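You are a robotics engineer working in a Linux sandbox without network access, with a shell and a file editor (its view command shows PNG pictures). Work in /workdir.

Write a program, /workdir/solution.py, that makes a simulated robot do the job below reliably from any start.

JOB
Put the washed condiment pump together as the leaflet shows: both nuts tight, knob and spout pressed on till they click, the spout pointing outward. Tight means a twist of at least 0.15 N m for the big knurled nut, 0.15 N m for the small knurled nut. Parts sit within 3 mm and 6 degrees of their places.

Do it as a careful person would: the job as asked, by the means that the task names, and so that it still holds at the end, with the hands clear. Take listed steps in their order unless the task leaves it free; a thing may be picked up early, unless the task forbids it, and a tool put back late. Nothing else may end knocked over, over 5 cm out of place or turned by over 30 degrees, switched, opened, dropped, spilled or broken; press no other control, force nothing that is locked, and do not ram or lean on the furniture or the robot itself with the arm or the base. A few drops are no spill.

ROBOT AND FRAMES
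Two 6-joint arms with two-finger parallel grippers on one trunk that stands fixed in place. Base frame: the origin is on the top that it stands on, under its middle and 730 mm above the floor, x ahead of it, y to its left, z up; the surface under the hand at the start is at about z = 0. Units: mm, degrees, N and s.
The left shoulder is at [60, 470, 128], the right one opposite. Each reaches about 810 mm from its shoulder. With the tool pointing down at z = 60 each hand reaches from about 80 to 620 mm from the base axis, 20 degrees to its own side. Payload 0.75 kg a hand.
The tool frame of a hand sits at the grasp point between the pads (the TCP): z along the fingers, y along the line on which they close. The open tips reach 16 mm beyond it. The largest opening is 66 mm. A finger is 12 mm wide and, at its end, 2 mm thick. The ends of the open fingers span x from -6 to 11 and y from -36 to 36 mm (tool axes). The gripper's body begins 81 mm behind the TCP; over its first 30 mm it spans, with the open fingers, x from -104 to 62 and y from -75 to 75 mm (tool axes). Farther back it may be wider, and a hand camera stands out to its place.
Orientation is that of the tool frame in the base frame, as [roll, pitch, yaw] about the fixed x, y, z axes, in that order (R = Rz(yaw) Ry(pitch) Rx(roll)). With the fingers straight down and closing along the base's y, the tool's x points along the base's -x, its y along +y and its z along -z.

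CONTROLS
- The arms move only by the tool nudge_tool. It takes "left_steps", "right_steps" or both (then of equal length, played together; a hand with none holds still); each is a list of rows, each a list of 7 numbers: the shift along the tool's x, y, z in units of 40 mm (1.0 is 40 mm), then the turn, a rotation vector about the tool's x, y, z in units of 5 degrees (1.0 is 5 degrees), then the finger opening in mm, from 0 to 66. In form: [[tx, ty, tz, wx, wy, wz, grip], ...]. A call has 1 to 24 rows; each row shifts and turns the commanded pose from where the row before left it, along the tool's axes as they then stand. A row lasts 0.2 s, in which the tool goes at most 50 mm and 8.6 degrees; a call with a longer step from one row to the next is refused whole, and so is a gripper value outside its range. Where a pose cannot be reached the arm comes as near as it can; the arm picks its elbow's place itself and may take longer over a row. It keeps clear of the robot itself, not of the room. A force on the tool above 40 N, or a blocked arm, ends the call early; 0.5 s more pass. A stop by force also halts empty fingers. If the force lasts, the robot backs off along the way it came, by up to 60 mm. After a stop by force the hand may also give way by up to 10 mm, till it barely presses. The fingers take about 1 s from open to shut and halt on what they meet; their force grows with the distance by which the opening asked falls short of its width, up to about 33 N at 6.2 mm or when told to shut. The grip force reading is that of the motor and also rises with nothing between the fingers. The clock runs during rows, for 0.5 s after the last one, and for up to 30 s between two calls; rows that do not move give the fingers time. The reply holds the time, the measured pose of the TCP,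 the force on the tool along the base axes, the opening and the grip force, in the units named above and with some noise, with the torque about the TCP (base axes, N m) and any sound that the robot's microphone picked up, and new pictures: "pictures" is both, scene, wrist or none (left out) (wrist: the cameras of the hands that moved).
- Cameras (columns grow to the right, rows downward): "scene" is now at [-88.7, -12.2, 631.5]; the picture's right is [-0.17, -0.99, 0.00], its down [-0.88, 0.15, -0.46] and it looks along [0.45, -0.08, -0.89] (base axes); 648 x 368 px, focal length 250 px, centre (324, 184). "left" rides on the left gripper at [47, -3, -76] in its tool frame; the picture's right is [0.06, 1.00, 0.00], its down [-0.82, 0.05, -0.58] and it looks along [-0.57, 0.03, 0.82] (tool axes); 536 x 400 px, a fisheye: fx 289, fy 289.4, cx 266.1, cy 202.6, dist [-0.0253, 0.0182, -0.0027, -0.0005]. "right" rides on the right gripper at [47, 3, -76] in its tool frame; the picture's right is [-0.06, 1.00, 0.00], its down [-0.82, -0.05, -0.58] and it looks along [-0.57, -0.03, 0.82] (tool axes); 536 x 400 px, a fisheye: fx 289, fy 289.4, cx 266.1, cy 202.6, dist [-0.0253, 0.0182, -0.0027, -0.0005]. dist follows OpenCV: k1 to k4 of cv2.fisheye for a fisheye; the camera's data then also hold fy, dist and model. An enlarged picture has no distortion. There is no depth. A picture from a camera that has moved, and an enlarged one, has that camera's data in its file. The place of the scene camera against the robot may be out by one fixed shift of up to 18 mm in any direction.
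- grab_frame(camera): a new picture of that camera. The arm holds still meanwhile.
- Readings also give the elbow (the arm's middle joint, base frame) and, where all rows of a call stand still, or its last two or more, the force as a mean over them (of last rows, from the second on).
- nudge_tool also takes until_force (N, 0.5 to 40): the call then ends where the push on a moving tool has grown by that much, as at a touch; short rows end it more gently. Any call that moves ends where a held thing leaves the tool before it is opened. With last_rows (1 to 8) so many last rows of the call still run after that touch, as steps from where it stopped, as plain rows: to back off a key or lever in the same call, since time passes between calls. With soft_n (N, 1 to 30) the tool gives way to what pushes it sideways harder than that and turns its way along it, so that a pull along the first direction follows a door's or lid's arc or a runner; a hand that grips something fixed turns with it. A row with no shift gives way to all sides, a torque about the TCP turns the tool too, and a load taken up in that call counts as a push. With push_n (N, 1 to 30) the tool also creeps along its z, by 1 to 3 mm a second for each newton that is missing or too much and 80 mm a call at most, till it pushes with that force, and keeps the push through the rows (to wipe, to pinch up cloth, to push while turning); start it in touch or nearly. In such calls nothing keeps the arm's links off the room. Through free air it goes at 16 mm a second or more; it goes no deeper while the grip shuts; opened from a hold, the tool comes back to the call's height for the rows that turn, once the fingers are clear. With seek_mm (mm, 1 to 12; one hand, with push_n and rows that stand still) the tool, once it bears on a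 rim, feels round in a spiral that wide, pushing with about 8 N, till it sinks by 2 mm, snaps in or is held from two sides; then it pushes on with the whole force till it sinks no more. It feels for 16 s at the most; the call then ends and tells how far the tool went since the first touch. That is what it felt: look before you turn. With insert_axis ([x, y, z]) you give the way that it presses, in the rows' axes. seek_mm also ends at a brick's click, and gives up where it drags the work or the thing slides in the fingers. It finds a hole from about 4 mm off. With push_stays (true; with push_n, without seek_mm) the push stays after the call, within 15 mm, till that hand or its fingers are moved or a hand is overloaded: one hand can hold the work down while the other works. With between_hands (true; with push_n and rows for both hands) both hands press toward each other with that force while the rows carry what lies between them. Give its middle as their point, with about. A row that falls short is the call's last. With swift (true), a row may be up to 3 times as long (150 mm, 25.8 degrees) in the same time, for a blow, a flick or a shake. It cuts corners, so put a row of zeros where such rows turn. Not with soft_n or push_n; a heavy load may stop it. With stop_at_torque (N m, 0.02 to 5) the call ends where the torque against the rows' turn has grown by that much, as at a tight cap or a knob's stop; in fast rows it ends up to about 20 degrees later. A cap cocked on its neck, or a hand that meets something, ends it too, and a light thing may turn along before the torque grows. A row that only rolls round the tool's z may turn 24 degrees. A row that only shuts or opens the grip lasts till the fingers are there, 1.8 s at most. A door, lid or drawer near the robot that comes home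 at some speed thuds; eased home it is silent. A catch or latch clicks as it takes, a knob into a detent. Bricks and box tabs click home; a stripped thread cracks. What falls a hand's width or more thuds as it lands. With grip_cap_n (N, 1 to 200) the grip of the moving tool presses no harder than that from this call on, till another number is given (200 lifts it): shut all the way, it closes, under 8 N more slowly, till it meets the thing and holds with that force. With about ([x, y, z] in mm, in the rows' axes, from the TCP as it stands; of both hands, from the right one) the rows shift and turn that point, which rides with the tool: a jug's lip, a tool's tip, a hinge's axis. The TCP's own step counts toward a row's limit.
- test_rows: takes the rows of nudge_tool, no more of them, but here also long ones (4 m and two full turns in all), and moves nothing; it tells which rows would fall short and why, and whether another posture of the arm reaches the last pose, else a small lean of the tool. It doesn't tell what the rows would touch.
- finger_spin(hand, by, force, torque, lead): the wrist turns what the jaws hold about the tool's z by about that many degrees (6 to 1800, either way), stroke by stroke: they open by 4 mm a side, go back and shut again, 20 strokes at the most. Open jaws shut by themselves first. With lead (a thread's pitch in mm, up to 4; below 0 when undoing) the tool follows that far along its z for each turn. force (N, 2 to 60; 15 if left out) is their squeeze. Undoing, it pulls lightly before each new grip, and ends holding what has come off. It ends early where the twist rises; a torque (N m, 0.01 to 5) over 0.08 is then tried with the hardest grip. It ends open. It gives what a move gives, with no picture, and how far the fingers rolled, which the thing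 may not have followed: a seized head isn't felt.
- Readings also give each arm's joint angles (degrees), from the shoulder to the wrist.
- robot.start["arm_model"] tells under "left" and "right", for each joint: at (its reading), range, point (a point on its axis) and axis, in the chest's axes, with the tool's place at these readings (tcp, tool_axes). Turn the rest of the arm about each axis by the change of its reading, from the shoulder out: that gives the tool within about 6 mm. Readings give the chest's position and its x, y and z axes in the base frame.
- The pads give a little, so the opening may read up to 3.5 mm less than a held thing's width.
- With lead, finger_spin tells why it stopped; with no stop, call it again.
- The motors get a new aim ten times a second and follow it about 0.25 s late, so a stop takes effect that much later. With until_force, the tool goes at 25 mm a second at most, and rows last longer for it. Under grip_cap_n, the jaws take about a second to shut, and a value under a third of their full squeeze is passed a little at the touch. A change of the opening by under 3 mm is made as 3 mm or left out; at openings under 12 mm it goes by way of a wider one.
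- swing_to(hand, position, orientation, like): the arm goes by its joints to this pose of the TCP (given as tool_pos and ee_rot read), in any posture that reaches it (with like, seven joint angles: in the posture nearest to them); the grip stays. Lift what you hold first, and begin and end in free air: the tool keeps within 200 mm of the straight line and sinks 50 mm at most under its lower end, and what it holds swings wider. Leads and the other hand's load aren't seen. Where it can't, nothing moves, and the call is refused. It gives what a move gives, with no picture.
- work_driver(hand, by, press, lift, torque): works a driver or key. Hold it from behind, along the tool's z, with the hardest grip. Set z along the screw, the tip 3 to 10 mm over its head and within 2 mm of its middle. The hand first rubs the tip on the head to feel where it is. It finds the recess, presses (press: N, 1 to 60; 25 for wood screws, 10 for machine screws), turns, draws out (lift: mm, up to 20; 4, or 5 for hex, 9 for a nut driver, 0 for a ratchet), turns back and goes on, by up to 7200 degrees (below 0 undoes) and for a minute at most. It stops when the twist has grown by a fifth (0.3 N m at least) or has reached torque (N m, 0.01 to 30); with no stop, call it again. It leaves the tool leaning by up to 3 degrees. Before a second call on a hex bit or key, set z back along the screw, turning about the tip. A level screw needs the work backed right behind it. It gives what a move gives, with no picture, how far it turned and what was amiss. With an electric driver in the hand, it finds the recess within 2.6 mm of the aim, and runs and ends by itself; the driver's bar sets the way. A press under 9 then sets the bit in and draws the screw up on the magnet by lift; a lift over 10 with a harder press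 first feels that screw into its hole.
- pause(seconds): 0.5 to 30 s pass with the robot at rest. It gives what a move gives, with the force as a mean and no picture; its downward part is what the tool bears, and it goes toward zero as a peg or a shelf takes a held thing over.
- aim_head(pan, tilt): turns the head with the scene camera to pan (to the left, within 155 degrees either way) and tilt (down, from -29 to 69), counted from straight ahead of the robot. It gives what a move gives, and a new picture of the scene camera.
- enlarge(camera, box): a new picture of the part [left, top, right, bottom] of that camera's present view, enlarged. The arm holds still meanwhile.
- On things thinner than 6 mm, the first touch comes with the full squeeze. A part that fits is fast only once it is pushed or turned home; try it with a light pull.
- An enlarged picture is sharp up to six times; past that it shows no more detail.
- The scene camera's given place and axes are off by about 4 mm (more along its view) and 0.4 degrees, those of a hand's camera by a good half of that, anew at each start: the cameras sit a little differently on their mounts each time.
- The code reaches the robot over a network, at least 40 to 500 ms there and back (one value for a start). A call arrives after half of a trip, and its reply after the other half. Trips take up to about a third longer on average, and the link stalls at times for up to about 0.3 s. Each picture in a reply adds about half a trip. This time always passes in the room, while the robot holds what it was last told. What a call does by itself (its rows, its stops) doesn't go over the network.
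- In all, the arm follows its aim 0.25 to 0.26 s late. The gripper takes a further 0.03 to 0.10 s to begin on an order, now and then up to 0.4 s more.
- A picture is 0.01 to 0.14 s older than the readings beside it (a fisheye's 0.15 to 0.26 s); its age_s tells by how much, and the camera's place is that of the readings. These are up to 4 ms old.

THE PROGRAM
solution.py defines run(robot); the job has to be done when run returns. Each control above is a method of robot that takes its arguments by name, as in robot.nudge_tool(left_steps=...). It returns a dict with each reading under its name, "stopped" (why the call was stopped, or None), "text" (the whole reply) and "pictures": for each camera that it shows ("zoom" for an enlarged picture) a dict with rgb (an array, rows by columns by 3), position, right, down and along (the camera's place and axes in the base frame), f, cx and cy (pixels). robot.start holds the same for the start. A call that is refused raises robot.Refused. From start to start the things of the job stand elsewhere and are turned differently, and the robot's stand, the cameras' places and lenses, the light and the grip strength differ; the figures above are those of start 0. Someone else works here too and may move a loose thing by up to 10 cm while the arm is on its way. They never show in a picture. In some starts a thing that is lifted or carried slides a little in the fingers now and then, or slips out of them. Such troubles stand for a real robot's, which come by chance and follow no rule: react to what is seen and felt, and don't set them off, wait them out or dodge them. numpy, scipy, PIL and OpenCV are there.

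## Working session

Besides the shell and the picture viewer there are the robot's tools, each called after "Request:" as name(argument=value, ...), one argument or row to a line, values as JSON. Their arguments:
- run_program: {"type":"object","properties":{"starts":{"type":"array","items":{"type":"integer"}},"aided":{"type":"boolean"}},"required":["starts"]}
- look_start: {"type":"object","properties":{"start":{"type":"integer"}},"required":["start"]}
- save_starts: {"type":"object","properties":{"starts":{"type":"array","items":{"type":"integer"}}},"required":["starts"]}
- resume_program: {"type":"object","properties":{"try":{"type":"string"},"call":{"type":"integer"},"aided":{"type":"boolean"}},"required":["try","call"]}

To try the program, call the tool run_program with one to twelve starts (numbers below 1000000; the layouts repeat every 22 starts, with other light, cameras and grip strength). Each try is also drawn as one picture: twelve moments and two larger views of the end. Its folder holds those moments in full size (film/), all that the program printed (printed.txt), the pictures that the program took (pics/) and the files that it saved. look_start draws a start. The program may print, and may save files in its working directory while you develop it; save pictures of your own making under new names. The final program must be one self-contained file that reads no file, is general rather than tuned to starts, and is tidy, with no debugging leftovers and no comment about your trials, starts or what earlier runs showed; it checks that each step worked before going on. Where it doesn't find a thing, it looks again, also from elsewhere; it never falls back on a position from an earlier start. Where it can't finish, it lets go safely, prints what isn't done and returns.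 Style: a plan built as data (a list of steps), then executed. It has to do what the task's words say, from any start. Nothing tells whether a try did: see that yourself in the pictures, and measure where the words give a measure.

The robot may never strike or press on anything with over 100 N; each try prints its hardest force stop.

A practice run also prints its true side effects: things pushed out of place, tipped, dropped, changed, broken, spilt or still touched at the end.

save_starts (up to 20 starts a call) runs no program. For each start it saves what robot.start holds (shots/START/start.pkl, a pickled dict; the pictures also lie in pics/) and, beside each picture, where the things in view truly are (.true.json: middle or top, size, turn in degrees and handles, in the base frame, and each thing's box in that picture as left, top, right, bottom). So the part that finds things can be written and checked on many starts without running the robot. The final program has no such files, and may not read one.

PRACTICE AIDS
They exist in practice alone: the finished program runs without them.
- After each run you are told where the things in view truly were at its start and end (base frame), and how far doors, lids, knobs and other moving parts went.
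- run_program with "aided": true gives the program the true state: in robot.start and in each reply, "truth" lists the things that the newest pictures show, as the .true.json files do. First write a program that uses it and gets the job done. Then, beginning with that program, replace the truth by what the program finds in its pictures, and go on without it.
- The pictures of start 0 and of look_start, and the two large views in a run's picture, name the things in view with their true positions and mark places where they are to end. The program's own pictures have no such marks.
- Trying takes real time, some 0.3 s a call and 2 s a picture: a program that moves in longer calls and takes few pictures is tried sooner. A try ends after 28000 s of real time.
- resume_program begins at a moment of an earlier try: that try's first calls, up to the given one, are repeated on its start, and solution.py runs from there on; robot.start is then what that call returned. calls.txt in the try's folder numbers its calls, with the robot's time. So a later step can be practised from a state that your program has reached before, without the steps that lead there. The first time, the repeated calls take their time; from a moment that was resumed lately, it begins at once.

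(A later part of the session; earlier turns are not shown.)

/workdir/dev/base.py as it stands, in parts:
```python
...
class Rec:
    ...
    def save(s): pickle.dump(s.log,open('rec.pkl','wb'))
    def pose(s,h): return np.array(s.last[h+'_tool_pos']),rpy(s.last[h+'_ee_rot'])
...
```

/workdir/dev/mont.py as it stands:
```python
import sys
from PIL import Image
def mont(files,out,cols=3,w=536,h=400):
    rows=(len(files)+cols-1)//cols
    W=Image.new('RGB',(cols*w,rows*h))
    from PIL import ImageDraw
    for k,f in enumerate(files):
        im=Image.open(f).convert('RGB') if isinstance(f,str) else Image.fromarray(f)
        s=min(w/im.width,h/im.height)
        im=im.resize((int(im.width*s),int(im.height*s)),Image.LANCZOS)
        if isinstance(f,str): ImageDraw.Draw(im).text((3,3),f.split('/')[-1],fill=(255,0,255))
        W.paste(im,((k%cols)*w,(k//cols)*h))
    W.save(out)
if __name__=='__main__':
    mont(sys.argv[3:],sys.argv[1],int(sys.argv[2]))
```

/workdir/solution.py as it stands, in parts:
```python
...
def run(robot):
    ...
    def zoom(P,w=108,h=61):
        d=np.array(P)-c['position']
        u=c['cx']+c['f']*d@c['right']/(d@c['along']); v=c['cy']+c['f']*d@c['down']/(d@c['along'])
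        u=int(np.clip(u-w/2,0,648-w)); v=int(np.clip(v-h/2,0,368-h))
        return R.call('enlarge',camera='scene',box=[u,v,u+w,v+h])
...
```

Request:
run_program(
  starts=[10,11,12,13,14,15,16,17,18,19],
  aided=true,
)

```text
start 10: the program ran to its end; ended at 15 s after 20 calls; force stops 0; side effects: none; picture: runs/008_start10/film.png
truly, at the start (base frame, mm): pump body middle [337.0, -157.0, 64.0], turned 119.0 degrees; inlet ball middle [445.0, 25.0, 18.0], turned -23.0 degrees; outlet ball middle [260.0, 152.0, 7.0], turned -19.0 degrees; spring middle [177.0, 22.0, 29.0], turned -121.0 degrees; plunger middle [569.0, 108.0, 49.0], turned -55.0 degrees; cover plate middle [423.0, -385.0, 24.0], turned -89.0 degrees; portion collar middle [355.0, -490.0, 12.0], turned 120.0 degrees; portion collar middle [526.0, -412.0, 8.0], turned -63.0 degrees; big knurled nut middle [209.0, -137.0, 11.0], turned 145.0 degrees; small knurled nut middle [338.0, -404.0, 15.0], turned -24.0 degrees; plunger knob middle [169.0, -311.0, 13.0], turned -174.0 degrees; pump spout middle [501.0, 156.0, 11.0], turned 118.0 degrees; divider middle [334.0, 380.0, 36.0], turned -90.0 degrees; divider middle [334.0, 347.0, 36.0], turned -90.0 degrees; dispenser lid middle [439.0, 540.0, 18.0], turned -90.0 degrees; leaflet middle [607.0, 540.0, 133.0], turned -90.0 degrees
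truly, at the end (base frame, mm): pump body middle [337.0, -157.0, 64.0], turned 119.0 degrees; inlet ball middle [445.0, 25.0, 18.0], turned -23.0 degrees; outlet ball middle [260.0, 152.0, 7.0], turned -19.0 degrees; spring middle [177.0, 22.0, 29.0], turned -121.0 degrees; plunger middle [569.0, 108.0, 49.0], turned -55.0 degrees; cover plate middle [423.0, -385.0, 24.0], turned -89.0 degrees; portion collar middle [355.0, -490.0, 12.0], turned 120.0 degrees; portion collar middle [526.0, -412.0, 8.0], turned -63.0 degrees; big knurled nut middle [209.0, -137.0, 11.0], turned 145.0 degrees; small knurled nut middle [338.0, -404.0, 15.0], turned -24.0 degrees; plunger knob middle [169.0, -311.0, 13.0], turned -174.0 degrees; pump spout middle [501.0, 156.0, 11.0], turned 118.0 degrees; divider middle [334.0, 380.0, 36.0], turned -90.0 degrees; label dispenser middle [304.0, 540.0, 35.0], turned -90.0 degrees; divider middle [334.0, 347.0, 36.0], turned -90.0 degrees; divider middle [334.0, 314.0, 36.0], turned -90.0 degrees

start 11: the program ran to its end; ended at 11 s after 20 calls; force stops 0; side effects: none; picture: runs/008_start11/film.png
truly, at the start (base frame, mm): pump body middle [342.0, -180.0, 64.0], turned -90.0 degrees; inlet ball middle [195.0, 153.0, 10.0], turned 111.0 degrees; outlet ball middle [192.0, -150.0, 7.0], turned 159.0 degrees; spring middle [73.0, 82.0, 29.0], turned -140.0 degrees; plunger middle [165.0, -11.0, 49.0], turned 91.0 degrees; cover plate middle [418.0, -385.0, 24.0], turned -90.0 degrees; portion collar middle [437.0, -115.0, 8.0], turned -61.0 degrees; portion collar middle [476.0, -179.0, 8.0], turned 47.0 degrees; big knurled nut middle [281.0, -311.0, 19.0], turned 63.0 degrees; small knurled nut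 middle [185.0, -205.0, 7.0], turned 44.0 degrees; plunger knob middle [418.0, -503.0, 13.0], turned -142.0 degrees; pump spout middle [239.0, -158.0, 17.0], turned -81.0 degrees; peg board middle [344.0, 35.0, 16.0], turned -90.0 degrees; divider middle [334.0, 214.0, 36.0], turned -90.0 degrees; divider middle [334.0, 247.0, 36.0], turned -90.0 degrees; divider middle [334.0, 280.0, 36.0], turned -90.0 degrees
truly, at the end (base frame, mm): pump body middle [342.0, -180.0, 64.0], turned -90.0 degrees; inlet ball middle [195.0, 153.0, 10.0], turned 111.0 degrees; outlet ball middle [192.0, -150.0, 7.0], turned 159.0 degrees; spring middle [73.0, 82.0, 29.0], turned -140.0 degrees; plunger middle [165.0, -11.0, 49.0], turned 91.0 degrees; cover plate middle [418.0, -385.0, 24.0], turned -90.0 degrees; portion collar middle [437.0, -115.0, 8.0], turned -61.0 degrees; portion collar middle [476.0, -179.0, 8.0], turned 47.0 degrees; big knurled nut middle [281.0, -311.0, 19.0], turned 63.0 degrees; small knurled nut middle [185.0, -205.0, 7.0], turned 44.0 degrees; plunger knob middle [418.0, -503.0, 13.0], turned -142.0 degrees; pump spout middle [239.0, -158.0, 17.0], turned -81.0 degrees; divider middle [334.0, 379.0, 36.0], turned -90.0 degrees; label dispenser middle [304.0, 540.0, 35.0], turned -90.0 degrees; divider middle [334.0, 346.0, 36.0], turned -90.0 degrees; divider middle [334.0, 313.0, 36.0], turned -90.0 degrees

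start 12: the program ran to its end; ended at 9 s after 20 calls; force stops 0; side effects: none; picture: runs/008_start12/film.png
truly, at the start (base frame, mm): pump body middle [399.0, -200.0, 64.0], turned 36.0 degrees; inlet ball middle [450.0, 142.0, 10.0], turned -51.0 degrees; outlet ball middle [405.0, 203.0, 7.0], turned 14.0 degrees; spring middle [211.0, -110.0, 14.0], turned 177.0 degrees; plunger middle [215.0, 145.0, 49.0], turned 3.0 degrees; cover plate middle [418.0, -385.0, 24.0], turned -90.0 degrees; portion collar middle [265.0, -245.0, 8.0], turned 146.0 degrees; portion collar middle [268.0, -295.0, 16.0], turned -107.0 degrees; big knurled nut middle [189.0, -167.0, 11.0], turned -161.0 degrees; small knurled nut middle [133.0, -343.0, 7.0], turned 151.0 degrees; plunger knob middle [566.0, -432.0, 13.0], turned 137.0 degrees; pump spout middle [274.0, 59.0, 19.0], turned 10.0 degrees; divider middle [334.0, 379.0, 36.0], turned -90.0 degrees; dispenser lid middle [439.0, 540.0, 18.0], turned -90.0 degrees; divider middle [334.0, 346.0, 36.0], turned -90.0 degrees; drying board middle [344.0, -385.0, 10.0], turned -90.0 degrees
truly, at the end (base frame, mm): pump body middle [399.0, -200.0, 64.0], turned 36.0 degrees; inlet ball middle [450.0, 142.0, 10.0], turned -51.0 degrees; outlet ball middle [405.0, 203.0, 7.0], turned 14.0 degrees; spring middle [211.0, -110.0, 14.0], turned 177.0 degrees; plunger middle [215.0, 145.0, 49.0], turned 3.0 degrees; cover plate middle [418.0, -385.0, 24.0], turned -90.0 degrees; portion collar middle [265.0, -245.0, 8.0], turned 146.0 degrees; portion collar middle [268.0, -295.0, 16.0], turned -107.0 degrees; big knurled nut middle [189.0, -167.0, 11.0], turned -161.0 degrees; small knurled nut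 middle [133.0, -343.0, 7.0], turned 151.0 degrees; plunger knob middle [566.0, -432.0, 13.0], turned 137.0 degrees; pump spout middle [274.0, 59.0, 19.0], turned 10.0 degrees; divider middle [334.0, 379.0, 36.0], turned -90.0 degrees; label dispenser middle [304.0, 540.0, 35.0], turned -90.0 degrees; divider middle [334.0, 346.0, 36.0], turned -90.0 degrees; drying board middle [344.0, -385.0, 10.0], turned -90.0 degrees

start 13: the program ran to its end; ended at 8 s after 20 calls; force stops 0; side effects: none; picture: runs/008_start13/film.png
truly, at the start (base frame, mm): pump body middle [319.0, -139.0, 64.0], turned 148.0 degrees; inlet ball middle [481.0, 119.0, 10.0], turned -115.0 degrees; outlet ball middle [440.0, 196.0, 7.0], turned -51.0 degrees; spring middle [193.0, -12.0, 14.0], turned 89.0 degrees; plunger middle [447.0, -107.0, 49.0], turned 18.0 degrees; cover plate middle [418.0, -385.0, 24.0], turned -90.0 degrees; portion collar middle [453.0, -243.0, 8.0], turned -144.0 degrees; portion collar middle [245.0, -488.0, 12.0], turned 9.0 degrees; big knurled nut middle [156.0, -327.0, 11.0], turned -52.0 degrees; small knurled nut middle [177.0, -244.0, 7.0], turned 147.0 degrees; plunger knob middle [255.0, -368.0, 21.0], turned 86.0 degrees; pump spout middle [174.0, 95.0, 17.0], turned -160.0 degrees; divider middle [334.0, 379.0, 36.0], turned -90.0 degrees; dispenser lid middle [439.0, 540.0, 18.0], turned -90.0 degrees; divider middle [334.0, 346.0, 36.0], turned -90.0 degrees; drying board middle [344.0, -385.0, 10.0], turned -90.0 degrees
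truly, at the end (base frame, mm): pump body middle [319.0, -139.0, 64.0], turned 148.0 degrees; inlet ball middle [481.0, 119.0, 10.0], turned -115.0 degrees; outlet ball middle [440.0, 196.0, 7.0], turned -51.0 degrees; spring middle [193.0, -12.0, 14.0], turned 89.0 degrees; plunger middle [447.0, -107.0, 49.0], turned 18.0 degrees; cover plate middle [418.0, -385.0, 24.0], turned -90.0 degrees; portion collar middle [453.0, -243.0, 8.0], turned -144.0 degrees; portion collar middle [245.0, -488.0, 12.0], turned 9.0 degrees; big knurled nut middle [156.0, -327.0, 11.0], turned -52.0 degrees; small knurled nut middle [177.0, -244.0, 7.0], turned 147.0 degrees; plunger knob middle [255.0, -368.0, 21.0], turned 86.0 degrees; pump spout middle [174.0, 95.0, 17.0], turned -160.0 degrees; divider middle [334.0, 379.0, 36.0], turned -90.0 degrees; label dispenser middle [304.0, 540.0, 35.0], turned -90.0 degrees; divider middle [334.0, 346.0, 36.0], turned -90.0 degrees; drying board middle [344.0, -385.0, 10.0], turned -90.0 degrees

start 14: the program ran to its end; ended at 9 s after 20 calls; force stops 0; side effects: none; picture: runs/008_start14/film.png
truly, at the start (base frame, mm): pump body middle [352.0, -171.0, 64.0], turned -74.0 degrees; inlet ball middle [109.0, -83.0, 10.0], turned -116.0 degrees; outlet ball middle [439.0, -102.0, 7.0], turned 166.0 degrees; spring middle [483.0, -42.0, 14.0], turned 90.0 degrees; plunger middle [489.0, 135.0, 49.0], turned 158.0 degrees; cover plate middle [425.0, -376.0, 24.0], turned -91.0 degrees; portion collar middle [222.0, -230.0, 8.0], turned 27.0 degrees; portion collar middle [196.0, -114.0, 8.0], turned -66.0 degrees; big knurled nut middle [450.0, -175.0, 11.0], turned 77.0 degrees; small knurled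 nut middle [200.0, -398.0, 7.0], turned -147.0 degrees; plunger knob middle [240.0, -498.0, 13.0], turned 178.0 degrees; pump spout middle [321.0, -29.0, 21.0], turned 117.0 degrees; divider middle [334.0, 380.0, 36.0], turned -90.0 degrees; dispenser lid middle [439.0, 540.0, 18.0], turned -90.0 degrees; divider middle [334.0, 347.0, 36.0], turned -90.0 degrees; label dispenser middle [304.0, 540.0, 35.0], turned -90.0 degrees
truly, at the end (base frame, mm): pump body middle [352.0, -171.0, 64.0], turned -74.0 degrees; inlet ball middle [109.0, -83.0, 10.0], turned -116.0 degrees; outlet ball middle [439.0, -102.0, 7.0], turned 166.0 degrees; spring middle [483.0, -42.0, 14.0], turned 90.0 degrees; plunger middle [489.0, 135.0, 49.0], turned 158.0 degrees; cover plate middle [425.0, -376.0, 24.0], turned -91.0 degrees; portion collar middle [222.0, -230.0, 8.0], turned 27.0 degrees; portion collar middle [196.0, -114.0, 8.0], turned -66.0 degrees; big knurled nut middle [450.0, -175.0, 11.0], turned 77.0 degrees; small knurled nut middle [200.0, -398.0, 7.0], turned -147.0 degrees; plunger knob middle [240.0, -498.0, 13.0], turned 178.0 degrees; pump spout middle [321.0, -29.0, 21.0], turned 117.0 degrees; divider middle [334.0, 380.0, 36.0], turned -90.0 degrees; label dispenser middle [304.0, 540.0, 35.0], turned -90.0 degrees; divider middle [334.0, 347.0, 36.0], turned -90.0 degrees; dispenser lid middle [439.0, 540.0, 18.0], turned -90.0 degrees

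start 15: the program ran to its end; ended at 17 s after 20 calls; force stops 0; side effects: none; picture: runs/008_start15/film.png
truly, at the start (base frame, mm): pump body middle [277.0, -132.0, 64.0], turned 168.0 degrees; inlet ball middle [142.0, -170.0, 10.0], turned 83.0 degrees; outlet ball middle [311.0, 153.0, 7.0], turned -145.0 degrees; spring middle [451.0, -148.0, 29.0], turned 171.0 degrees; plunger middle [444.0, -237.0, 49.0], turned -130.0 degrees; cover plate middle [428.0, -395.0, 24.0], turned -88.0 degrees; portion collar middle [389.0, -114.0, 8.0], turned 68.0 degrees; portion collar middle [306.0, -345.0, 16.0], turned 67.0 degrees; big knurled nut middle [166.0, -275.0, 11.0], turned 145.0 degrees; small knurled nut middle [321.0, -224.0, 7.0], turned 105.0 degrees; plunger knob middle [246.0, -237.0, 13.0], turned -93.0 degrees; pump spout middle [373.0, 45.0, 19.0], turned 122.0 degrees; peg board middle [320.0, 29.0, 16.0], turned -92.0 degrees; divider middle [334.0, 215.0, 36.0], turned -90.0 degrees; divider middle [334.0, 248.0, 36.0], turned -90.0 degrees; drying board middle [355.0, -398.0, 10.0], turned -88.0 degrees
truly, at the end (base frame, mm): pump body middle [277.0, -132.0, 64.0], turned 168.0 degrees; inlet ball middle [142.0, -170.0, 10.0], turned 83.0 degrees; outlet ball middle [311.0, 153.0, 7.0], turned -145.0 degrees; spring middle [451.0, -148.0, 29.0], turned 171.0 degrees; plunger middle [444.0, -237.0, 49.0], turned -130.0 degrees; cover plate middle [428.0, -395.0, 24.0], turned -88.0 degrees; portion collar middle [389.0, -114.0, 8.0], turned 68.0 degrees; portion collar middle [306.0, -345.0, 16.0], turned 67.0 degrees; big knurled nut middle [166.0, -275.0, 11.0], turned 145.0 degrees; small knurled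 nut middle [321.0, -224.0, 7.0], turned 105.0 degrees; plunger knob middle [246.0, -237.0, 13.0], turned -93.0 degrees; pump spout middle [373.0, 45.0, 19.0], turned 122.0 degrees; divider middle [334.0, 380.0, 36.0], turned -90.0 degrees; label dispenser middle [304.0, 540.0, 35.0], turned -90.0 degrees; divider middle [334.0, 347.0, 36.0], turned -90.0 degrees; divider middle [334.0, 314.0, 36.0], turned -90.0 degrees

start 16: the program ran to its end; ended at 15 s after 20 calls; force stops 0; side effects: none; picture: runs/008_start16/film.png
truly, at the start (base frame, mm): pump body middle [420.0, -140.0, 64.0], turned -8.0 degrees; inlet ball middle [385.0, 43.0, 18.0], turned -37.0 degrees; outlet ball middle [243.0, 58.0, 15.0], turned -72.0 degrees; spring middle [555.0, 90.0, 29.0], turned -23.0 degrees; plunger middle [495.0, 172.0, 49.0], turned -10.0 degrees; cover plate middle [442.0, -368.0, 24.0], turned -88.0 degrees; portion collar middle [312.0, -87.0, 8.0], turned 56.0 degrees; portion collar middle [264.0, -394.0, 16.0], turned 46.0 degrees; big knurled nut middle [307.0, -477.0, 16.0], turned 104.0 degrees; small knurled nut middle [150.0, -293.0, 7.0], turned -130.0 degrees; plunger knob middle [367.0, -391.0, 21.0], turned 88.0 degrees; pump spout middle [263.0, -92.0, 17.0], turned 67.0 degrees; peg board middle [344.0, 35.0, 16.0], turned -90.0 degrees; divider middle [334.0, 214.0, 36.0], turned -90.0 degrees; divider middle [334.0, 247.0, 36.0], turned -90.0 degrees; divider middle [334.0, 280.0, 36.0], turned -90.0 degrees
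truly, at the end (base frame, mm): pump body middle [420.0, -140.0, 64.0], turned -8.0 degrees; inlet ball middle [385.0, 43.0, 18.0], turned -37.0 degrees; outlet ball middle [243.0, 58.0, 15.0], turned -72.0 degrees; spring middle [555.0, 90.0, 29.0], turned -23.0 degrees; plunger middle [495.0, 172.0, 49.0], turned -10.0 degrees; cover plate middle [442.0, -368.0, 24.0], turned -88.0 degrees; portion collar middle [312.0, -87.0, 8.0], turned 56.0 degrees; portion collar middle [264.0, -394.0, 16.0], turned 46.0 degrees; big knurled nut middle [307.0, -477.0, 16.0], turned 104.0 degrees; small knurled nut middle [150.0, -293.0, 7.0], turned -130.0 degrees; plunger knob middle [367.0, -391.0, 21.0], turned 88.0 degrees; pump spout middle [263.0, -92.0, 17.0], turned 67.0 degrees; divider middle [334.0, 379.0, 36.0], turned -90.0 degrees; label dispenser middle [304.0, 540.0, 35.0], turned -90.0 degrees; divider middle [334.0, 346.0, 36.0], turned -90.0 degrees; dispenser lid middle [439.0, 540.0, 18.0], turned -90.0 degrees

start 17: the program ran to its end; ended at 12 s after 20 calls; force stops 0; side effects: none; picture: runs/008_start17/film.png
truly, at the start (base frame, mm): pump body middle [420.0, -192.0, 64.0], turned 145.0 degrees; inlet ball middle [348.0, -27.0, 18.0], turned 134.0 degrees; outlet ball middle [349.0, 21.0, 15.0], turned 106.0 degrees; spring middle [330.0, 88.0, 37.0], turned -37.0 degrees; plunger middle [350.0, -79.0, 49.0], turned 48.0 degrees; cover plate middle [401.0, -383.0, 24.0], turned -93.0 degrees; portion collar middle [248.0, -431.0, 16.0], turned -30.0 degrees; portion collar middle [246.0, -226.0, 8.0], turned -164.0 degrees; big knurled nut middle [264.0, -99.0, 11.0], turned -7.0 degrees; small knurled nut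 middle [351.0, -507.0, 7.0], turned -172.0 degrees; plunger knob middle [287.0, -296.0, 21.0], turned -48.0 degrees; pump spout middle [152.0, -48.0, 11.0], turned 149.0 degrees; divider middle [334.0, 379.0, 36.0], turned -90.0 degrees; dispenser lid middle [439.0, 540.0, 18.0], turned -90.0 degrees; drying board middle [327.0, -379.0, 10.0], turned -93.0 degrees; divider middle [334.0, 346.0, 36.0], turned -90.0 degrees
truly, at the end (base frame, mm): pump body middle [420.0, -192.0, 64.0], turned 145.0 degrees; inlet ball middle [348.0, -27.0, 18.0], turned 134.0 degrees; outlet ball middle [349.0, 21.0, 15.0], turned 106.0 degrees; spring middle [330.0, 88.0, 37.0], turned -37.0 degrees; plunger middle [350.0, -79.0, 49.0], turned 48.0 degrees; cover plate middle [401.0, -383.0, 24.0], turned -93.0 degrees; portion collar middle [248.0, -431.0, 16.0], turned -30.0 degrees; portion collar middle [246.0, -226.0, 8.0], turned -164.0 degrees; big knurled nut middle [264.0, -99.0, 11.0], turned -7.0 degrees; small knurled nut middle [351.0, -507.0, 7.0], turned -172.0 degrees; plunger knob middle [287.0, -296.0, 21.0], turned -48.0 degrees; pump spout middle [152.0, -48.0, 11.0], turned 149.0 degrees; divider middle [334.0, 379.0, 36.0], turned -90.0 degrees; label dispenser middle [304.0, 540.0, 35.0], turned -90.0 degrees; divider middle [334.0, 346.0, 36.0], turned -90.0 degrees; drying board middle [327.0, -379.0, 10.0], turned -93.0 degrees

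start 18: the program ran to its end; ended at 9 s after 20 calls; force stops 0; side effects: none; picture: runs/008_start18/film.png
truly, at the start (base frame, mm): pump body middle [344.0, -170.0, 64.0], turned -90.0 degrees; inlet ball middle [242.0, -163.0, 10.0], turned 170.0 degrees; outlet ball middle [373.0, -58.0, 7.0], turned -153.0 degrees; spring middle [428.0, 194.0, 14.0], turned 2.0 degrees; plunger middle [584.0, 150.0, 11.0], turned -88.0 degrees; cover plate middle [448.0, -390.0, 24.0], turned -89.0 degrees; portion collar middle [253.0, -294.0, 12.0], turned -32.0 degrees; portion collar middle [199.0, -143.0, 8.0], turned -179.0 degrees; big knurled nut middle [152.0, -321.0, 11.0], turned -18.0 degrees; small knurled nut middle [308.0, -334.0, 15.0], turned 31.0 degrees; plunger knob middle [313.0, -414.0, 21.0], turned 53.0 degrees; pump spout middle [458.0, -108.0, 17.0], turned 146.0 degrees; divider middle [334.0, 380.0, 36.0], turned -90.0 degrees; dispenser lid middle [439.0, 540.0, 18.0], turned -90.0 degrees; divider middle [334.0, 347.0, 36.0], turned -90.0 degrees; drying board middle [374.0, -391.0, 10.0], turned -89.0 degrees
truly, at the end (base frame, mm): pump body middle [344.0, -170.0, 64.0], turned -90.0 degrees; inlet ball middle [242.0, -163.0, 10.0], turned 170.0 degrees; outlet ball middle [373.0, -58.0, 7.0], turned -153.0 degrees; spring middle [428.0, 194.0, 14.0], turned 2.0 degrees; plunger middle [584.0, 150.0, 11.0], turned -88.0 degrees; cover plate middle [448.0, -390.0, 24.0], turned -89.0 degrees; portion collar middle [253.0, -294.0, 12.0], turned -32.0 degrees; portion collar middle [199.0, -143.0, 8.0], turned -179.0 degrees; big knurled nut middle [152.0, -321.0, 11.0], turned -18.0 degrees; small knurled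 nut middle [308.0, -334.0, 15.0], turned 31.0 degrees; plunger knob middle [313.0, -414.0, 21.0], turned 53.0 degrees; pump spout middle [458.0, -108.0, 17.0], turned 146.0 degrees; divider middle [334.0, 380.0, 36.0], turned -90.0 degrees; label dispenser middle [304.0, 540.0, 35.0], turned -90.0 degrees; divider middle [334.0, 347.0, 36.0], turned -90.0 degrees; divider middle [334.0, 314.0, 36.0], turned -90.0 degrees

start 19: the program ran to its end; ended at 9 s after 20 calls; force stops 0; side effects: none; picture: runs/008_start19/film.png
truly, at the start (base frame, mm): pump body middle [338.0, -191.0, 64.0], turned -88.0 degrees; inlet ball middle [364.0, -21.0, 18.0], turned 71.0 degrees; outlet ball middle [410.0, -132.0, 7.0], turned 92.0 degrees; spring middle [442.0, 66.0, 37.0], turned -131.0 degrees; plunger middle [213.0, -89.0, 49.0], turned 124.0 degrees; cover plate middle [418.0, -385.0, 24.0], turned -90.0 degrees; portion collar middle [215.0, -151.0, 8.0], turned 116.0 degrees; big knurled nut middle [136.0, -198.0, 11.0], turned -175.0 degrees; small knurled nut middle [424.0, -500.0, 7.0], turned -46.0 degrees; plunger knob middle [251.0, -225.0, 13.0], turned 96.0 degrees; pump spout middle [258.0, 86.0, 18.0], turned 144.0 degrees; divider middle [334.0, 380.0, 36.0], turned -90.0 degrees; dispenser lid middle [439.0, 540.0, 18.0], turned -90.0 degrees; divider middle [334.0, 347.0, 36.0], turned -90.0 degrees; drying board middle [344.0, -385.0, 10.0], turned -90.0 degrees; label dispenser middle [304.0, 540.0, 35.0], turned -90.0 degrees
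truly, at the end (base frame, mm): pump body middle [338.0, -191.0, 64.0], turned -88.0 degrees; inlet ball middle [364.0, -21.0, 18.0], turned 71.0 degrees; outlet ball middle [410.0, -132.0, 7.0], turned 92.0 degrees; spring middle [442.0, 66.0, 37.0], turned -131.0 degrees; plunger middle [213.0, -89.0, 49.0], turned 124.0 degrees; cover plate middle [418.0, -385.0, 24.0], turned -90.0 degrees; portion collar middle [215.0, -151.0, 8.0], turned 116.0 degrees; portion collar middle [410.0, -198.0, 8.0], turned 57.0 degrees; big knurled nut middle [136.0, -198.0, 11.0], turned -175.0 degrees; small knurled nut middle [424.0, -500.0, 7.0], turned -46.0 degrees; plunger knob middle [251.0, -225.0, 13.0], turned 96.0 degrees; pump spout middle [258.0, 86.0, 18.0], turned 144.0 degrees; divider middle [334.0, 380.0, 36.0], turned -90.0 degrees; label dispenser middle [304.0, 540.0, 35.0], turned -90.0 degrees; divider middle [334.0, 347.0, 36.0], turned -90.0 degrees; divider middle [334.0, 314.0, 36.0], turned -90.0 degrees
```

```bash
mkdir -p /workdir/src; cd /workdir; cat > src/10_geom.py <<'EOF'
import itertools
from collections import namedtuple

import cv2
import numpy as np
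from scipy.spatial.transform import Rotation

# ---------------------------------------------------------------------------
# Geometry. Lengths are in mm, angles in degrees, poses are 4 x 4 matrices.
# ---------------------------------------------------------------------------

X, Y, Z = np.eye(3)
norm = np.linalg.norm


def vec(*values):
    return np.array(values, float)


def unit(v):
    return v / np.maximum(norm(v, axis=-1, keepdims=True), 1e-12)


def turn(rotvec):
    return Rotation.from_rotvec(np.radians(rotvec)).as_matrix()


def rotvec_of(R):
    return np.degrees(Rotation.from_matrix(R).as_rotvec())


def angle_between(a, b):
    return np.degrees(np.arctan2(norm(np.cross(a, b)), np.dot(a, b)))


def turn_onto(a, b):
    """The shortest rotation that takes direction a to direction b."""
    return turn(unit(np.cross(a, b)) * angle_between(a, b))


def heading(degrees):
    return vec(np.cos(np.radians(degrees)), np.sin(np.radians(degrees)), 0)


def bearing(v):
    return np.degrees(np.arctan2(v[1], v[0]))


def wrap(degrees):
    return (degrees + 180) % 360 - 180


def frame(p=(0, 0, 0), R=None):
    T = np.eye(4)
    T[:3, 3] = p
    if R is not None:
        T[:3, :3] = R
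    return T


def inverse(T):
    return frame(-T[:3, :3].T @ T[:3, 3], T[:3, :3].T)


def apply(T, points):
    return np.asarray(points, float) @ T[:3, :3].T + T[:3, 3]


def shifted(T, v):
    return frame(T[:3, 3] + v, T[:3, :3])


def about(pivot, R):
    """The motion that turns space by R round a point."""
    return frame(pivot - R @ pivot, R)


def motion(x, pivot):
    """The motion given by a shift x[:3] and a rotation vector x[3:] round a point."""
    return shifted(about(pivot, turn(x[3:])), x[:3])


def difference(A, B):
    """Shift and rotation vector, in base axes, that take pose B to pose A."""
    return np.r_[A[:3, 3] - B[:3, 3], rotvec_of(A[:3, :3] @ B[:3, :3].T)]


def between(A, B, share):
    d = difference(B, A) * share
    return frame(A[:3, 3] + d[:3], turn(d[3:]) @ A[:3, :3])


def spread(*sigmas):
    return np.diag(np.square(np.array(sigmas, float)))


EOF
cat > src/20_shapes.py <<'EOF'
# ---------------------------------------------------------------------------
# Shapes. Each tells which of its edges an eye sees and which points it hides.
# ---------------------------------------------------------------------------

SKIN = 0.2


def circle(radius, step):
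    count = int(np.clip(2 * np.pi * radius / step, 10, 120))
    a = np.arange(count) * 2 * np.pi / count
    c, s, o = np.cos(a), np.sin(a), np.zeros(count)
    return np.c_[c, s, o], np.c_[-s, c, o]


def segment(a, b, step):
    count = int(np.clip(round(norm(b - a) / step), 1, 60))
    share = (np.arange(count)[:, None] + 0.5) / count
    return a + share * (b - a), np.tile(unit(b - a), (count, 1))


def joined(pieces):
    if not pieces:
        return np.zeros((0, 3)), np.zeros((0, 3))
    return tuple(np.concatenate(column) for column in zip(*pieces))


def clipped(normals, offsets, points, eye):
    """The stretch of each line of sight that lies inside a set of half-spaces."""
    height = points @ normals.T - offsets
    rate = (eye - points) @ normals.T
    rate = np.where(np.abs(rate) < 1e-9, 1e-9, rate)
    t = -height / rate
    return np.where(rate < 0, t, 0).max(1, initial=0), np.where(rate > 0, t, 1).min(1, initial=1)


class Lathe:
    """A convex turned solid. profile: (radius, height) from the foot up; rings:
    (radius, height, facing) of further circles on its top (1), foot (-1) or side (0)."""

    def __init__(self, profile, rings=(), place=None, rims=(True, True)):
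        self.profile = np.array(profile, float)
        self.rings, self.rims = rings, rims
        self.place = np.eye(4) if place is None else place
        self.back = inverse(self.place)
        d = np.diff(self.profile, axis=0)
        self.faces = np.vstack([(0, -1), unit(np.c_[d[:, 1], -d[:, 0]]), (0, 1)])
        self.radius = self.profile[:, 0].max()
        self.low, self.high = self.profile[0, 1], self.profile[-1, 1]

    def edges(self, eye, step):
        eye = apply(self.back, eye)
        pieces = []
        last = len(self.profile) - 1
        for i, (r, z) in enumerate(self.profile):
            if (i == 0 and not self.rims[0]) or (i == last and not self.rims[1]):
                continue
            out, along = circle(r, step)
            pair = self.faces[i:i + 2]
            front = np.outer(out @ eye - r, pair[:, 0]) + (eye[2] - z) * pair[:, 1] > 0
            sharp = pair[0] @ pair[1] < 0.8
            seen = front.any(1) if sharp else front[:, 0] != front[:, 1]
            pieces.append(((out * r + z * Z)[seen], along[seen]))
        for (r0, z0), (r1, z1), (nr, nz) in zip(self.profile, self.profile[1:], self.faces[1:]):
            cosine = (r0 - nz * (eye[2] - z0) / max(nr, 1e-6)) / max(np.hypot(*eye[:2]), 1e-6)
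            if abs(cosine) < 1 and np.hypot(r1 - r0, z1 - z0) > 0.4 * step:
                for side in (1, -1):
                    out = heading(bearing(eye) + side * np.degrees(np.arccos(cosine)))
                    pieces.append(segment(out * r0 + z0 * Z, out * r1 + z1 * Z, step))
        for r, z, facing in self.rings:
            out, along = circle(r, step)
            seen = np.full(len(out), (eye[2] - z) * facing > 0) if facing else out @ eye > r
            pieces.append(((out * r + z * Z)[seen], along[seen]))
        points, tangents = joined(pieces)
        return apply(self.place, points), tangents @ self.place[:3, :3].T

    def hides(self, points, eye, grow=0.0):
        points, eye = apply(self.back, points), apply(self.back, eye)
        grow -= SKIN
        t0, t1 = clipped(np.array([Z, -Z]), vec(self.high + grow, grow - self.low), points, eye)
        p, d = points[:, :2], (eye - points)[:, :2]
        a = np.maximum((d * d).sum(1), 1e-9)
        b = (p * d).sum(1)
        disc = b * b - a * ((p * p).sum(1) - (self.radius + grow) ** 2)
        root = np.sqrt(np.maximum(disc, 0))
        return (disc > 0) & (np.maximum(t0, (-b - root) / a) < np.minimum(t1, (-b + root) / a))

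    def beads(self):
        """Points that stand for the solid's surface in clearance tests."""
        heights = np.linspace(self.low, self.high, int((self.high - self.low) / 7) + 2)
        ring = circle(self.radius, 7)[0] * self.radius
        return apply(self.place, np.concatenate([ring + z * Z for z in heights]))


def drum(radius, low, high, **more):
    return Lathe([(radius, low), (radius, high)], **more)


def pipe(a, b, radius, **more):
    a, b = np.array(a, float), np.array(b, float)
    return drum(radius, 0, norm(b - a), place=frame(a, turn_onto(Z, b - a)), **more)


class Ball:
    def __init__(self, radius):
        self.radius, self.centre = radius, radius * Z

    def edges(self, eye, step):
        d = eye - self.centre
        sine = self.radius / norm(d)
        out, along = circle(self.radius, step)
        R = turn_onto(Z, d)
        return self.centre + self.radius * (out * np.sqrt(1 - sine ** 2) + sine * Z) @ R.T, along @ R.T

    def hides(self, points, eye, grow=0.0):
        d = unit(eye - points)
        ahead = np.maximum(((self.centre - points) * d).sum(1), 0)
        return norm(points + ahead[:, None] * d - self.centre, axis=1) < self.radius + grow - SKIN

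    def beads(self):
        return np.vstack([circle(self.radius, 7)[0] * self.radius + self.centre, 2 * self.centre])


class Slab:
    """An upright prism on a convex outline (anticlockwise); holes: (x, y, radius)."""

    def __init__(self, outline, low, high, holes=()):
        self.corners = np.c_[np.array(outline, float), np.zeros(len(outline))]
        self.ends = np.roll(self.corners, -1, axis=0)
        self.sides = unit(np.cross(self.ends - self.corners, Z))
        self.low, self.high, self.holes = low, high, holes
        self.normals = np.vstack([self.sides, Z, -Z])
        self.offsets = np.r_[(self.sides * self.corners).sum(1), high, -low]

    def edges(self, eye, step):
        pieces = []
        front = self.normals @ eye > self.offsets
        for z, face in ((self.high, front[-2]), (self.low, front[-1])):
            for a, b, side in zip(self.corners, self.ends, front):
                if face or side:
                    pieces.append(segment(a + z * Z, b + z * Z, step))
            for x, y, r in self.holes if face else ():
                out, along = circle(r, step)
                pieces.append((out * r + (x, y, z), along))
        return joined(pieces)

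    def hides(self, points, eye, grow=0.0):
        t0, t1 = clipped(self.normals, self.offsets + grow - SKIN, points, eye)
        return t0 < t1

    def beads(self):
        rim = np.concatenate([segment(a, b, 7)[0] for a, b in zip(self.corners, self.ends)])
        middle = rim.mean(0)
        rings = [middle + (rim - middle) * share for share in (1, 0.75, 0.5, 0.25)]
        return np.concatenate(rings) + self.high * Z


def oblong(length, width, corner=0.0):
    outline = []
    for quarter, (sx, sy) in enumerate(((1, 1), (-1, 1), (-1, -1), (1, -1))):
        centre = vec(sx * (length / 2 - corner), sy * (width / 2 - corner))
        for a in np.linspace(0, 90, 6) if corner else (0,):
            outline.append(centre + corner * heading(90 * quarter + a)[:2])
    return outline


class Thing:
    """Shapes at a pose in the base frame."""

    def __init__(self, name, shapes, T=None):
        self.name, self.shapes = name, shapes
        self.T = np.eye(4) if T is None else T

    def at(self, T):
        return Thing(self.name, self.shapes, T)

    def edges(self, eye, step):
        eye = apply(inverse(self.T), eye)
        points, tangents = joined([shape.edges(eye, step) for shape in self.shapes])
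        if len(self.shapes) > 1:
            seen = ~np.any([shape.hides(points, eye) for shape in self.shapes], axis=0)
            points, tangents = points[seen], tangents[seen]
        return apply(self.T, points), tangents @ self.T[:3, :3].T

    def hides(self, points, eye, grow=0.0):
        back = inverse(self.T)
        points, eye = apply(back, points), apply(back, eye)
        return np.any([shape.hides(points, eye, grow) for shape in self.shapes], axis=0)

    def beads(self):
        return apply(self.T, np.concatenate([shape.beads() for shape in self.shapes]))


EOF
cat > src/30_vision.py <<'EOF'
# ---------------------------------------------------------------------------
# Pictures, and fitting shapes to their edges.
# ---------------------------------------------------------------------------

Fit = namedtuple("Fit", "move share count information")


class View:
    """A picture with its lens and its camera's pose."""

    def __init__(self, picture, T=None):
        self.image = cv2.GaussianBlur(picture["rgb"].astype(np.float32), (0, 0), 0.8)
        self.size = vec(*self.image.shape[1::-1])
        self.focal = vec(picture["f"], picture.get("fy", picture["f"]))
        self.centre = vec(picture["cx"], picture["cy"]) - 0.5
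        self.dist = picture.get("dist")
        axes = np.c_[picture["right"], picture["down"], picture["along"]]
        self.told = frame(picture["position"], Rotation.from_matrix(axes).as_matrix())
        self.T = self.told if T is None else T
        self.fields = {}

    @property
    def eye(self):
        return self.T[:3, 3]

    def project(self, points):
        p = (np.atleast_2d(points) - self.eye) @ self.T[:3, :3]
        if self.dist is None:
            return p[:, :2] / np.maximum(p[:, 2:], 1e-3) * self.focal + self.centre
        r = np.maximum(norm(p[:, :2], axis=1), 1e-9)
        theta = np.arctan2(r, p[:, 2])
        bent = theta * np.polyval([*self.dist[::-1], 1], np.minimum(theta, 1.3) ** 2)
        return p[:, :2] * (bent / r)[:, None] * self.focal + self.centre

    def rays(self, pixels):
        p = (np.atleast_2d(pixels) - self.centre) / self.focal
        if self.dist is not None:
            bent = theta = np.maximum(norm(p, axis=1), 1e-9)
            for _ in range(4):
                theta = bent / np.polyval([*self.dist[::-1], 1], theta ** 2)
            p = p * (np.tan(theta) / bent)[:, None]
        return unit(np.c_[p, np.ones(len(p))]) @ self.T[:3, :3].T

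    def on_level(self, pixels, z):
        d = self.rays(pixels)
        return self.eye + d * ((z - self.eye[2]) / np.minimum(d[:, 2], -1e-3))[:, None]

    def scale(self, point):
        """Pixels per mm at a point."""
        return self.focal[0] / norm(point - self.eye)

    def inside(self, pixels, margin=3):
        return ((pixels >= margin) & (pixels <= self.size - 1 - margin)).all(1)

    def sample(self, pixels, image=None):
        grid = np.atleast_3d(pixels).astype(np.float32) if pixels.ndim > 2 else pixels[None].astype(np.float32)
        values = cv2.remap(self.image if image is None else image, grid, None, cv2.INTER_LINEAR,
                           borderMode=cv2.BORDER_REPLICATE)
        return values if pixels.ndim > 2 else values[0]

    def outline(self, things, hiders=(), spacing=4.0):
        """Visible edge points of the things: in space, in the picture, and their normals there."""
        pieces = []
        for thing in things:
            points, tangents = thing.edges(self.eye, spacing / self.scale(thing.T[:3, 3]))
            seen = self.inside(self.project(points))
            for other in things:
                if other is not thing:
                    seen &= ~other.hides(points, self.eye)
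            for other in hiders:
                seen &= ~other.hides(points, self.eye, 1.0)
            pieces.append((points[seen], tangents[seen]))
        points, tangents = joined(pieces)
        pixels = self.project(points)
        along = self.project(points + 0.1 * tangents) - pixels
        return points, pixels, unit(along)[:, ::-1] * (1, -1)

    def seek_edges(self, pixels, normals, reach):
        """For each point the way along its normal to the likeliest edge, and that edge's weight."""
        k = np.arange(-reach - 1.5, reach + 1.6, 0.5)
        line = pixels[:, None] + k[None, :, None] * normals[:, None]
        aside = (normals[:, ::-1] * (1.5, -1.5))[:, None]
        strips = [self.sample(line + s * aside) for s in (-1, 0, 1)]
        profile = sum(strips) / 3
        slope = norm(profile[:, 4:] - profile[:, :-4], axis=2) / 2
        sideways = norm(strips[2] - strips[0], axis=2)[:, 3:-3] / 3
        before, here, after = slope[:, :-2], slope[:, 1:-1], slope[:, 2:]
        strength = here / (here + 8.0) * ((here > before) & (here >= after) & (here > 2 * sideways) & (here > 2))
        k = k[3:-3]
        best = np.argmax(strength * np.exp(-0.5 * (k / reach) ** 2), axis=1)
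        pick = np.arange(len(pixels)), best
        curve = np.minimum(before[pick] - 2 * here[pick] + after[pick], -1e-6)
        return k[best] + 0.25 * (before[pick] - after[pick]) / curve, strength[pick]

    def field(self, blur):
        """Edge direction (doubled angle) times strength, spread by a blur."""
        if not self.fields:
            gx, gy = (cv2.Sobel(self.image, cv2.CV_32F, *d, scale=1 / 8) for d in ((1, 0), (0, 1)))
            a, b = (gx * gx - gy * gy).sum(2), 2 * (gx * gy).sum(2)
            power = np.hypot(a, b) + 1e-6
            slope, half = np.sqrt(power), np.arctan2(b, a) / 2
            here = np.dstack(np.meshgrid(np.arange(self.size[0]), np.arange(self.size[1])))
            step = np.dstack([np.cos(half), np.sin(half)])
            crest = (slope >= self.sample(here + step, slope)) & (slope > self.sample(here - step, slope))
            weight = crest * power / (power + 36.0) * (slope > 2.5)
            self.fields[0] = (np.dstack([a, b]) * (weight / power)[..., None]).astype(np.float32)
        if blur not in self.fields:
            wide = cv2.GaussianBlur(self.fields[0], (0, 0), blur) * (2.5 * blur)
            self.fields[blur] = wide / np.maximum(norm(wide, axis=2, keepdims=True), 1)
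        return self.fields[blur]

    def slide(self, pixels, normals, reach, blur=1.5):
        """How well an outline lies on edges for each shift within reach: (scores, shifts)."""
        field, stride = self.field(blur), max(1, int(blur))
        reach = int(reach / stride + 1) * stride
        spots = np.round(pixels).astype(int)
        low, high = spots.min(0) - reach, spots.max(0) + reach + 1
        patch = np.zeros((*(high - low)[::-1], 2), np.float32)
        a, b = np.maximum(low, 0), np.minimum(high, self.size.astype(int))
        patch[a[1] - low[1]:b[1] - low[1], a[0] - low[0]:b[0] - low[0]] = field[a[1]:b[1], a[0]:b[0]]
        doubled = np.c_[normals[:, 0] ** 2 - normals[:, 1] ** 2, 2 * normals.prod(1)].astype(np.float32)
        k = np.arange(-reach, reach + 1, stride)
        total = np.zeros((len(k), len(k), 2), np.float32)
        for (u, v), d in zip(spots - low - reach, doubled):
            total += patch[v:v + 2 * reach + 1:stride, u:u + 2 * reach + 1:stride] * d
        return total.sum(2) / len(spots), np.dstack(np.meshgrid(k, k))

    def best_shift(self, things, reach, hiders=(), blur=1.5):
        """The shift in the picture that lays the things' outline best on edges, and its score."""
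        _, pixels, normals = self.outline(things, hiders, 5.0)
        if len(pixels) < 8:
            return np.zeros(2), 0.0
        scores, shifts = self.slide(pixels, normals, reach, blur)
        best = np.unravel_index(np.argmax(scores), scores.shape)
        return shifts[best].astype(float), float(scores[best])


def fit(things, views, pivot, doubt, start=None, hiders=(), reaches=(6, 4, 3, 2, 1.5, 1.5)):
    """The common motion of the things that lays their edges on those in the views.

    doubt is the covariance, before looking, of the shift and of the turn round the pivot."""
    prior = np.linalg.inv(doubt)
    x = np.zeros(6) if start is None else np.array(start, float)
    result = Fit(motion(x, pivot), 0.0, 0, np.zeros((6, 6)))
    for reach in reaches:
        move = motion(x, pivot)
        moved = [thing.at(move @ thing.T) for thing in things]
        rows = []
        for view in views:
            points, pixels, normals = view.outline(moved, hiders)
            if len(points):
                slopes = np.stack([((view.project(points + 0.01 * e) - pixels) * normals).sum(1) * 100
                                   for e in (X, Y, Z)], axis=1)
                turning = np.radians(np.cross(points - pivot - x[:3], slopes))
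                rows.append((np.c_[slopes, turning], *view.seek_edges(pixels, normals, reach)))
        if not rows:
            return result
        J, gap, strength = (np.concatenate(column) for column in zip(*rows))
        step = np.zeros(6)
        trust = min(1.0, 60 / len(gap)) / 0.3 ** 2
        for _ in range(6):
            weight = trust * strength / (1 + ((gap - J @ step) / (0.25 * reach + 0.1)) ** 2) ** 1.5
            information = J.T @ (J * weight[:, None])
            step = np.linalg.solve(information + prior, J.T @ (weight * gap) - prior @ x)
        x = np.r_[x[:3] + step[:3], rotvec_of(turn(step[3:]) @ turn(x[3:]))]
        share = np.mean((strength > 0) & (np.abs(gap - J @ step) < 1.0))
        result = Fit(motion(x, pivot), float(share), len(gap), information)
    return result


EOF
cat > dev/lib.py <<'EOF'
import glob, pickle, json, sys, os, time
for _f in sorted(glob.glob('/workdir/src/[0-9]*.py')):
    exec(compile(open(_f).read(), _f, 'exec'), globals())
from PIL import Image
sys.path.insert(0,'/workdir/dev')
from mont import mont
np.set_printoptions(precision=2,suppress=True,linewidth=170)
def draw(view, things, hiders=(), up=1, crop=None, color=(255,0,255), spacing=4.0, base=None):
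    im=np.clip(view.image,0,255).astype(np.uint8) if base is None else base
    _,px,_=view.outline(things,hiders,spacing)
    o=np.zeros(2)
    if crop is not None and len(px):
        lo=np.maximum(px.min(0)-crop,0).astype(int); hi=(px.max(0)+crop).astype(int)
        im=im[lo[1]:hi[1],lo[0]:hi[0]]; o=lo
    im=cv2.resize(im,None,fx=up,fy=up,interpolation=cv2.INTER_CUBIC)
    for p in px:
        q=((p-o+0.5)*up-0.5)*16
        cv2.circle(im,(int(q[0]),int(q[1])),14,color,-1,cv2.LINE_AA,4)
    return im
def survey_rec(s):
    d=glob.glob(f'/workdir/runs/00[78]_start{s}')[0]
    L=pickle.load(open(d+'/rec.pkl','rb'))
    truth={}
    for n,k,r in L:
        for o in r.get('truth',[]) or []: truth[(o['name'],tuple(o['centre']))]=o
    scene=[r for n,k,r in L if n=='aim_head'][0]['pictures']['scene']
    zooms=[r['pictures']['zoom'] for n,k,r in L if n=='enlarge']
    return scene,zooms,list(truth.values())
EOF
cat > dev/t1.py <<'EOF'
from lib import *
scene,zooms,truth=survey_rec(12)
print([(z['f'],z['cx'],z['cy']) for z in zooms[:11]], scene['f'])
M=np.vstack([np.hstack([z['rgb'] for z in zooms[3*i:3*i+3]]) for i in range(3)])
Image.fromarray(M).save('/workdir/pics/m.png')
EOF
cd dev; python3 t1.py
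```

```text
[(1142.8, 856.0, 576.0), (1142.8, 208.0, 576.0), (1142.8, -440.0, 576.0), (1142.8, 856.0, 208.0), (1142.8, 208.0, 208.0), (1142.8, -440.0, 208.0), (1142.8, 856.0, -160.0), (1142.8, 208.0, -160.0), (1142.8, -440.0, -160.0), (857.1, 972.0, -143.0), (857.1, -243.0, 40.0)] 285.7
```

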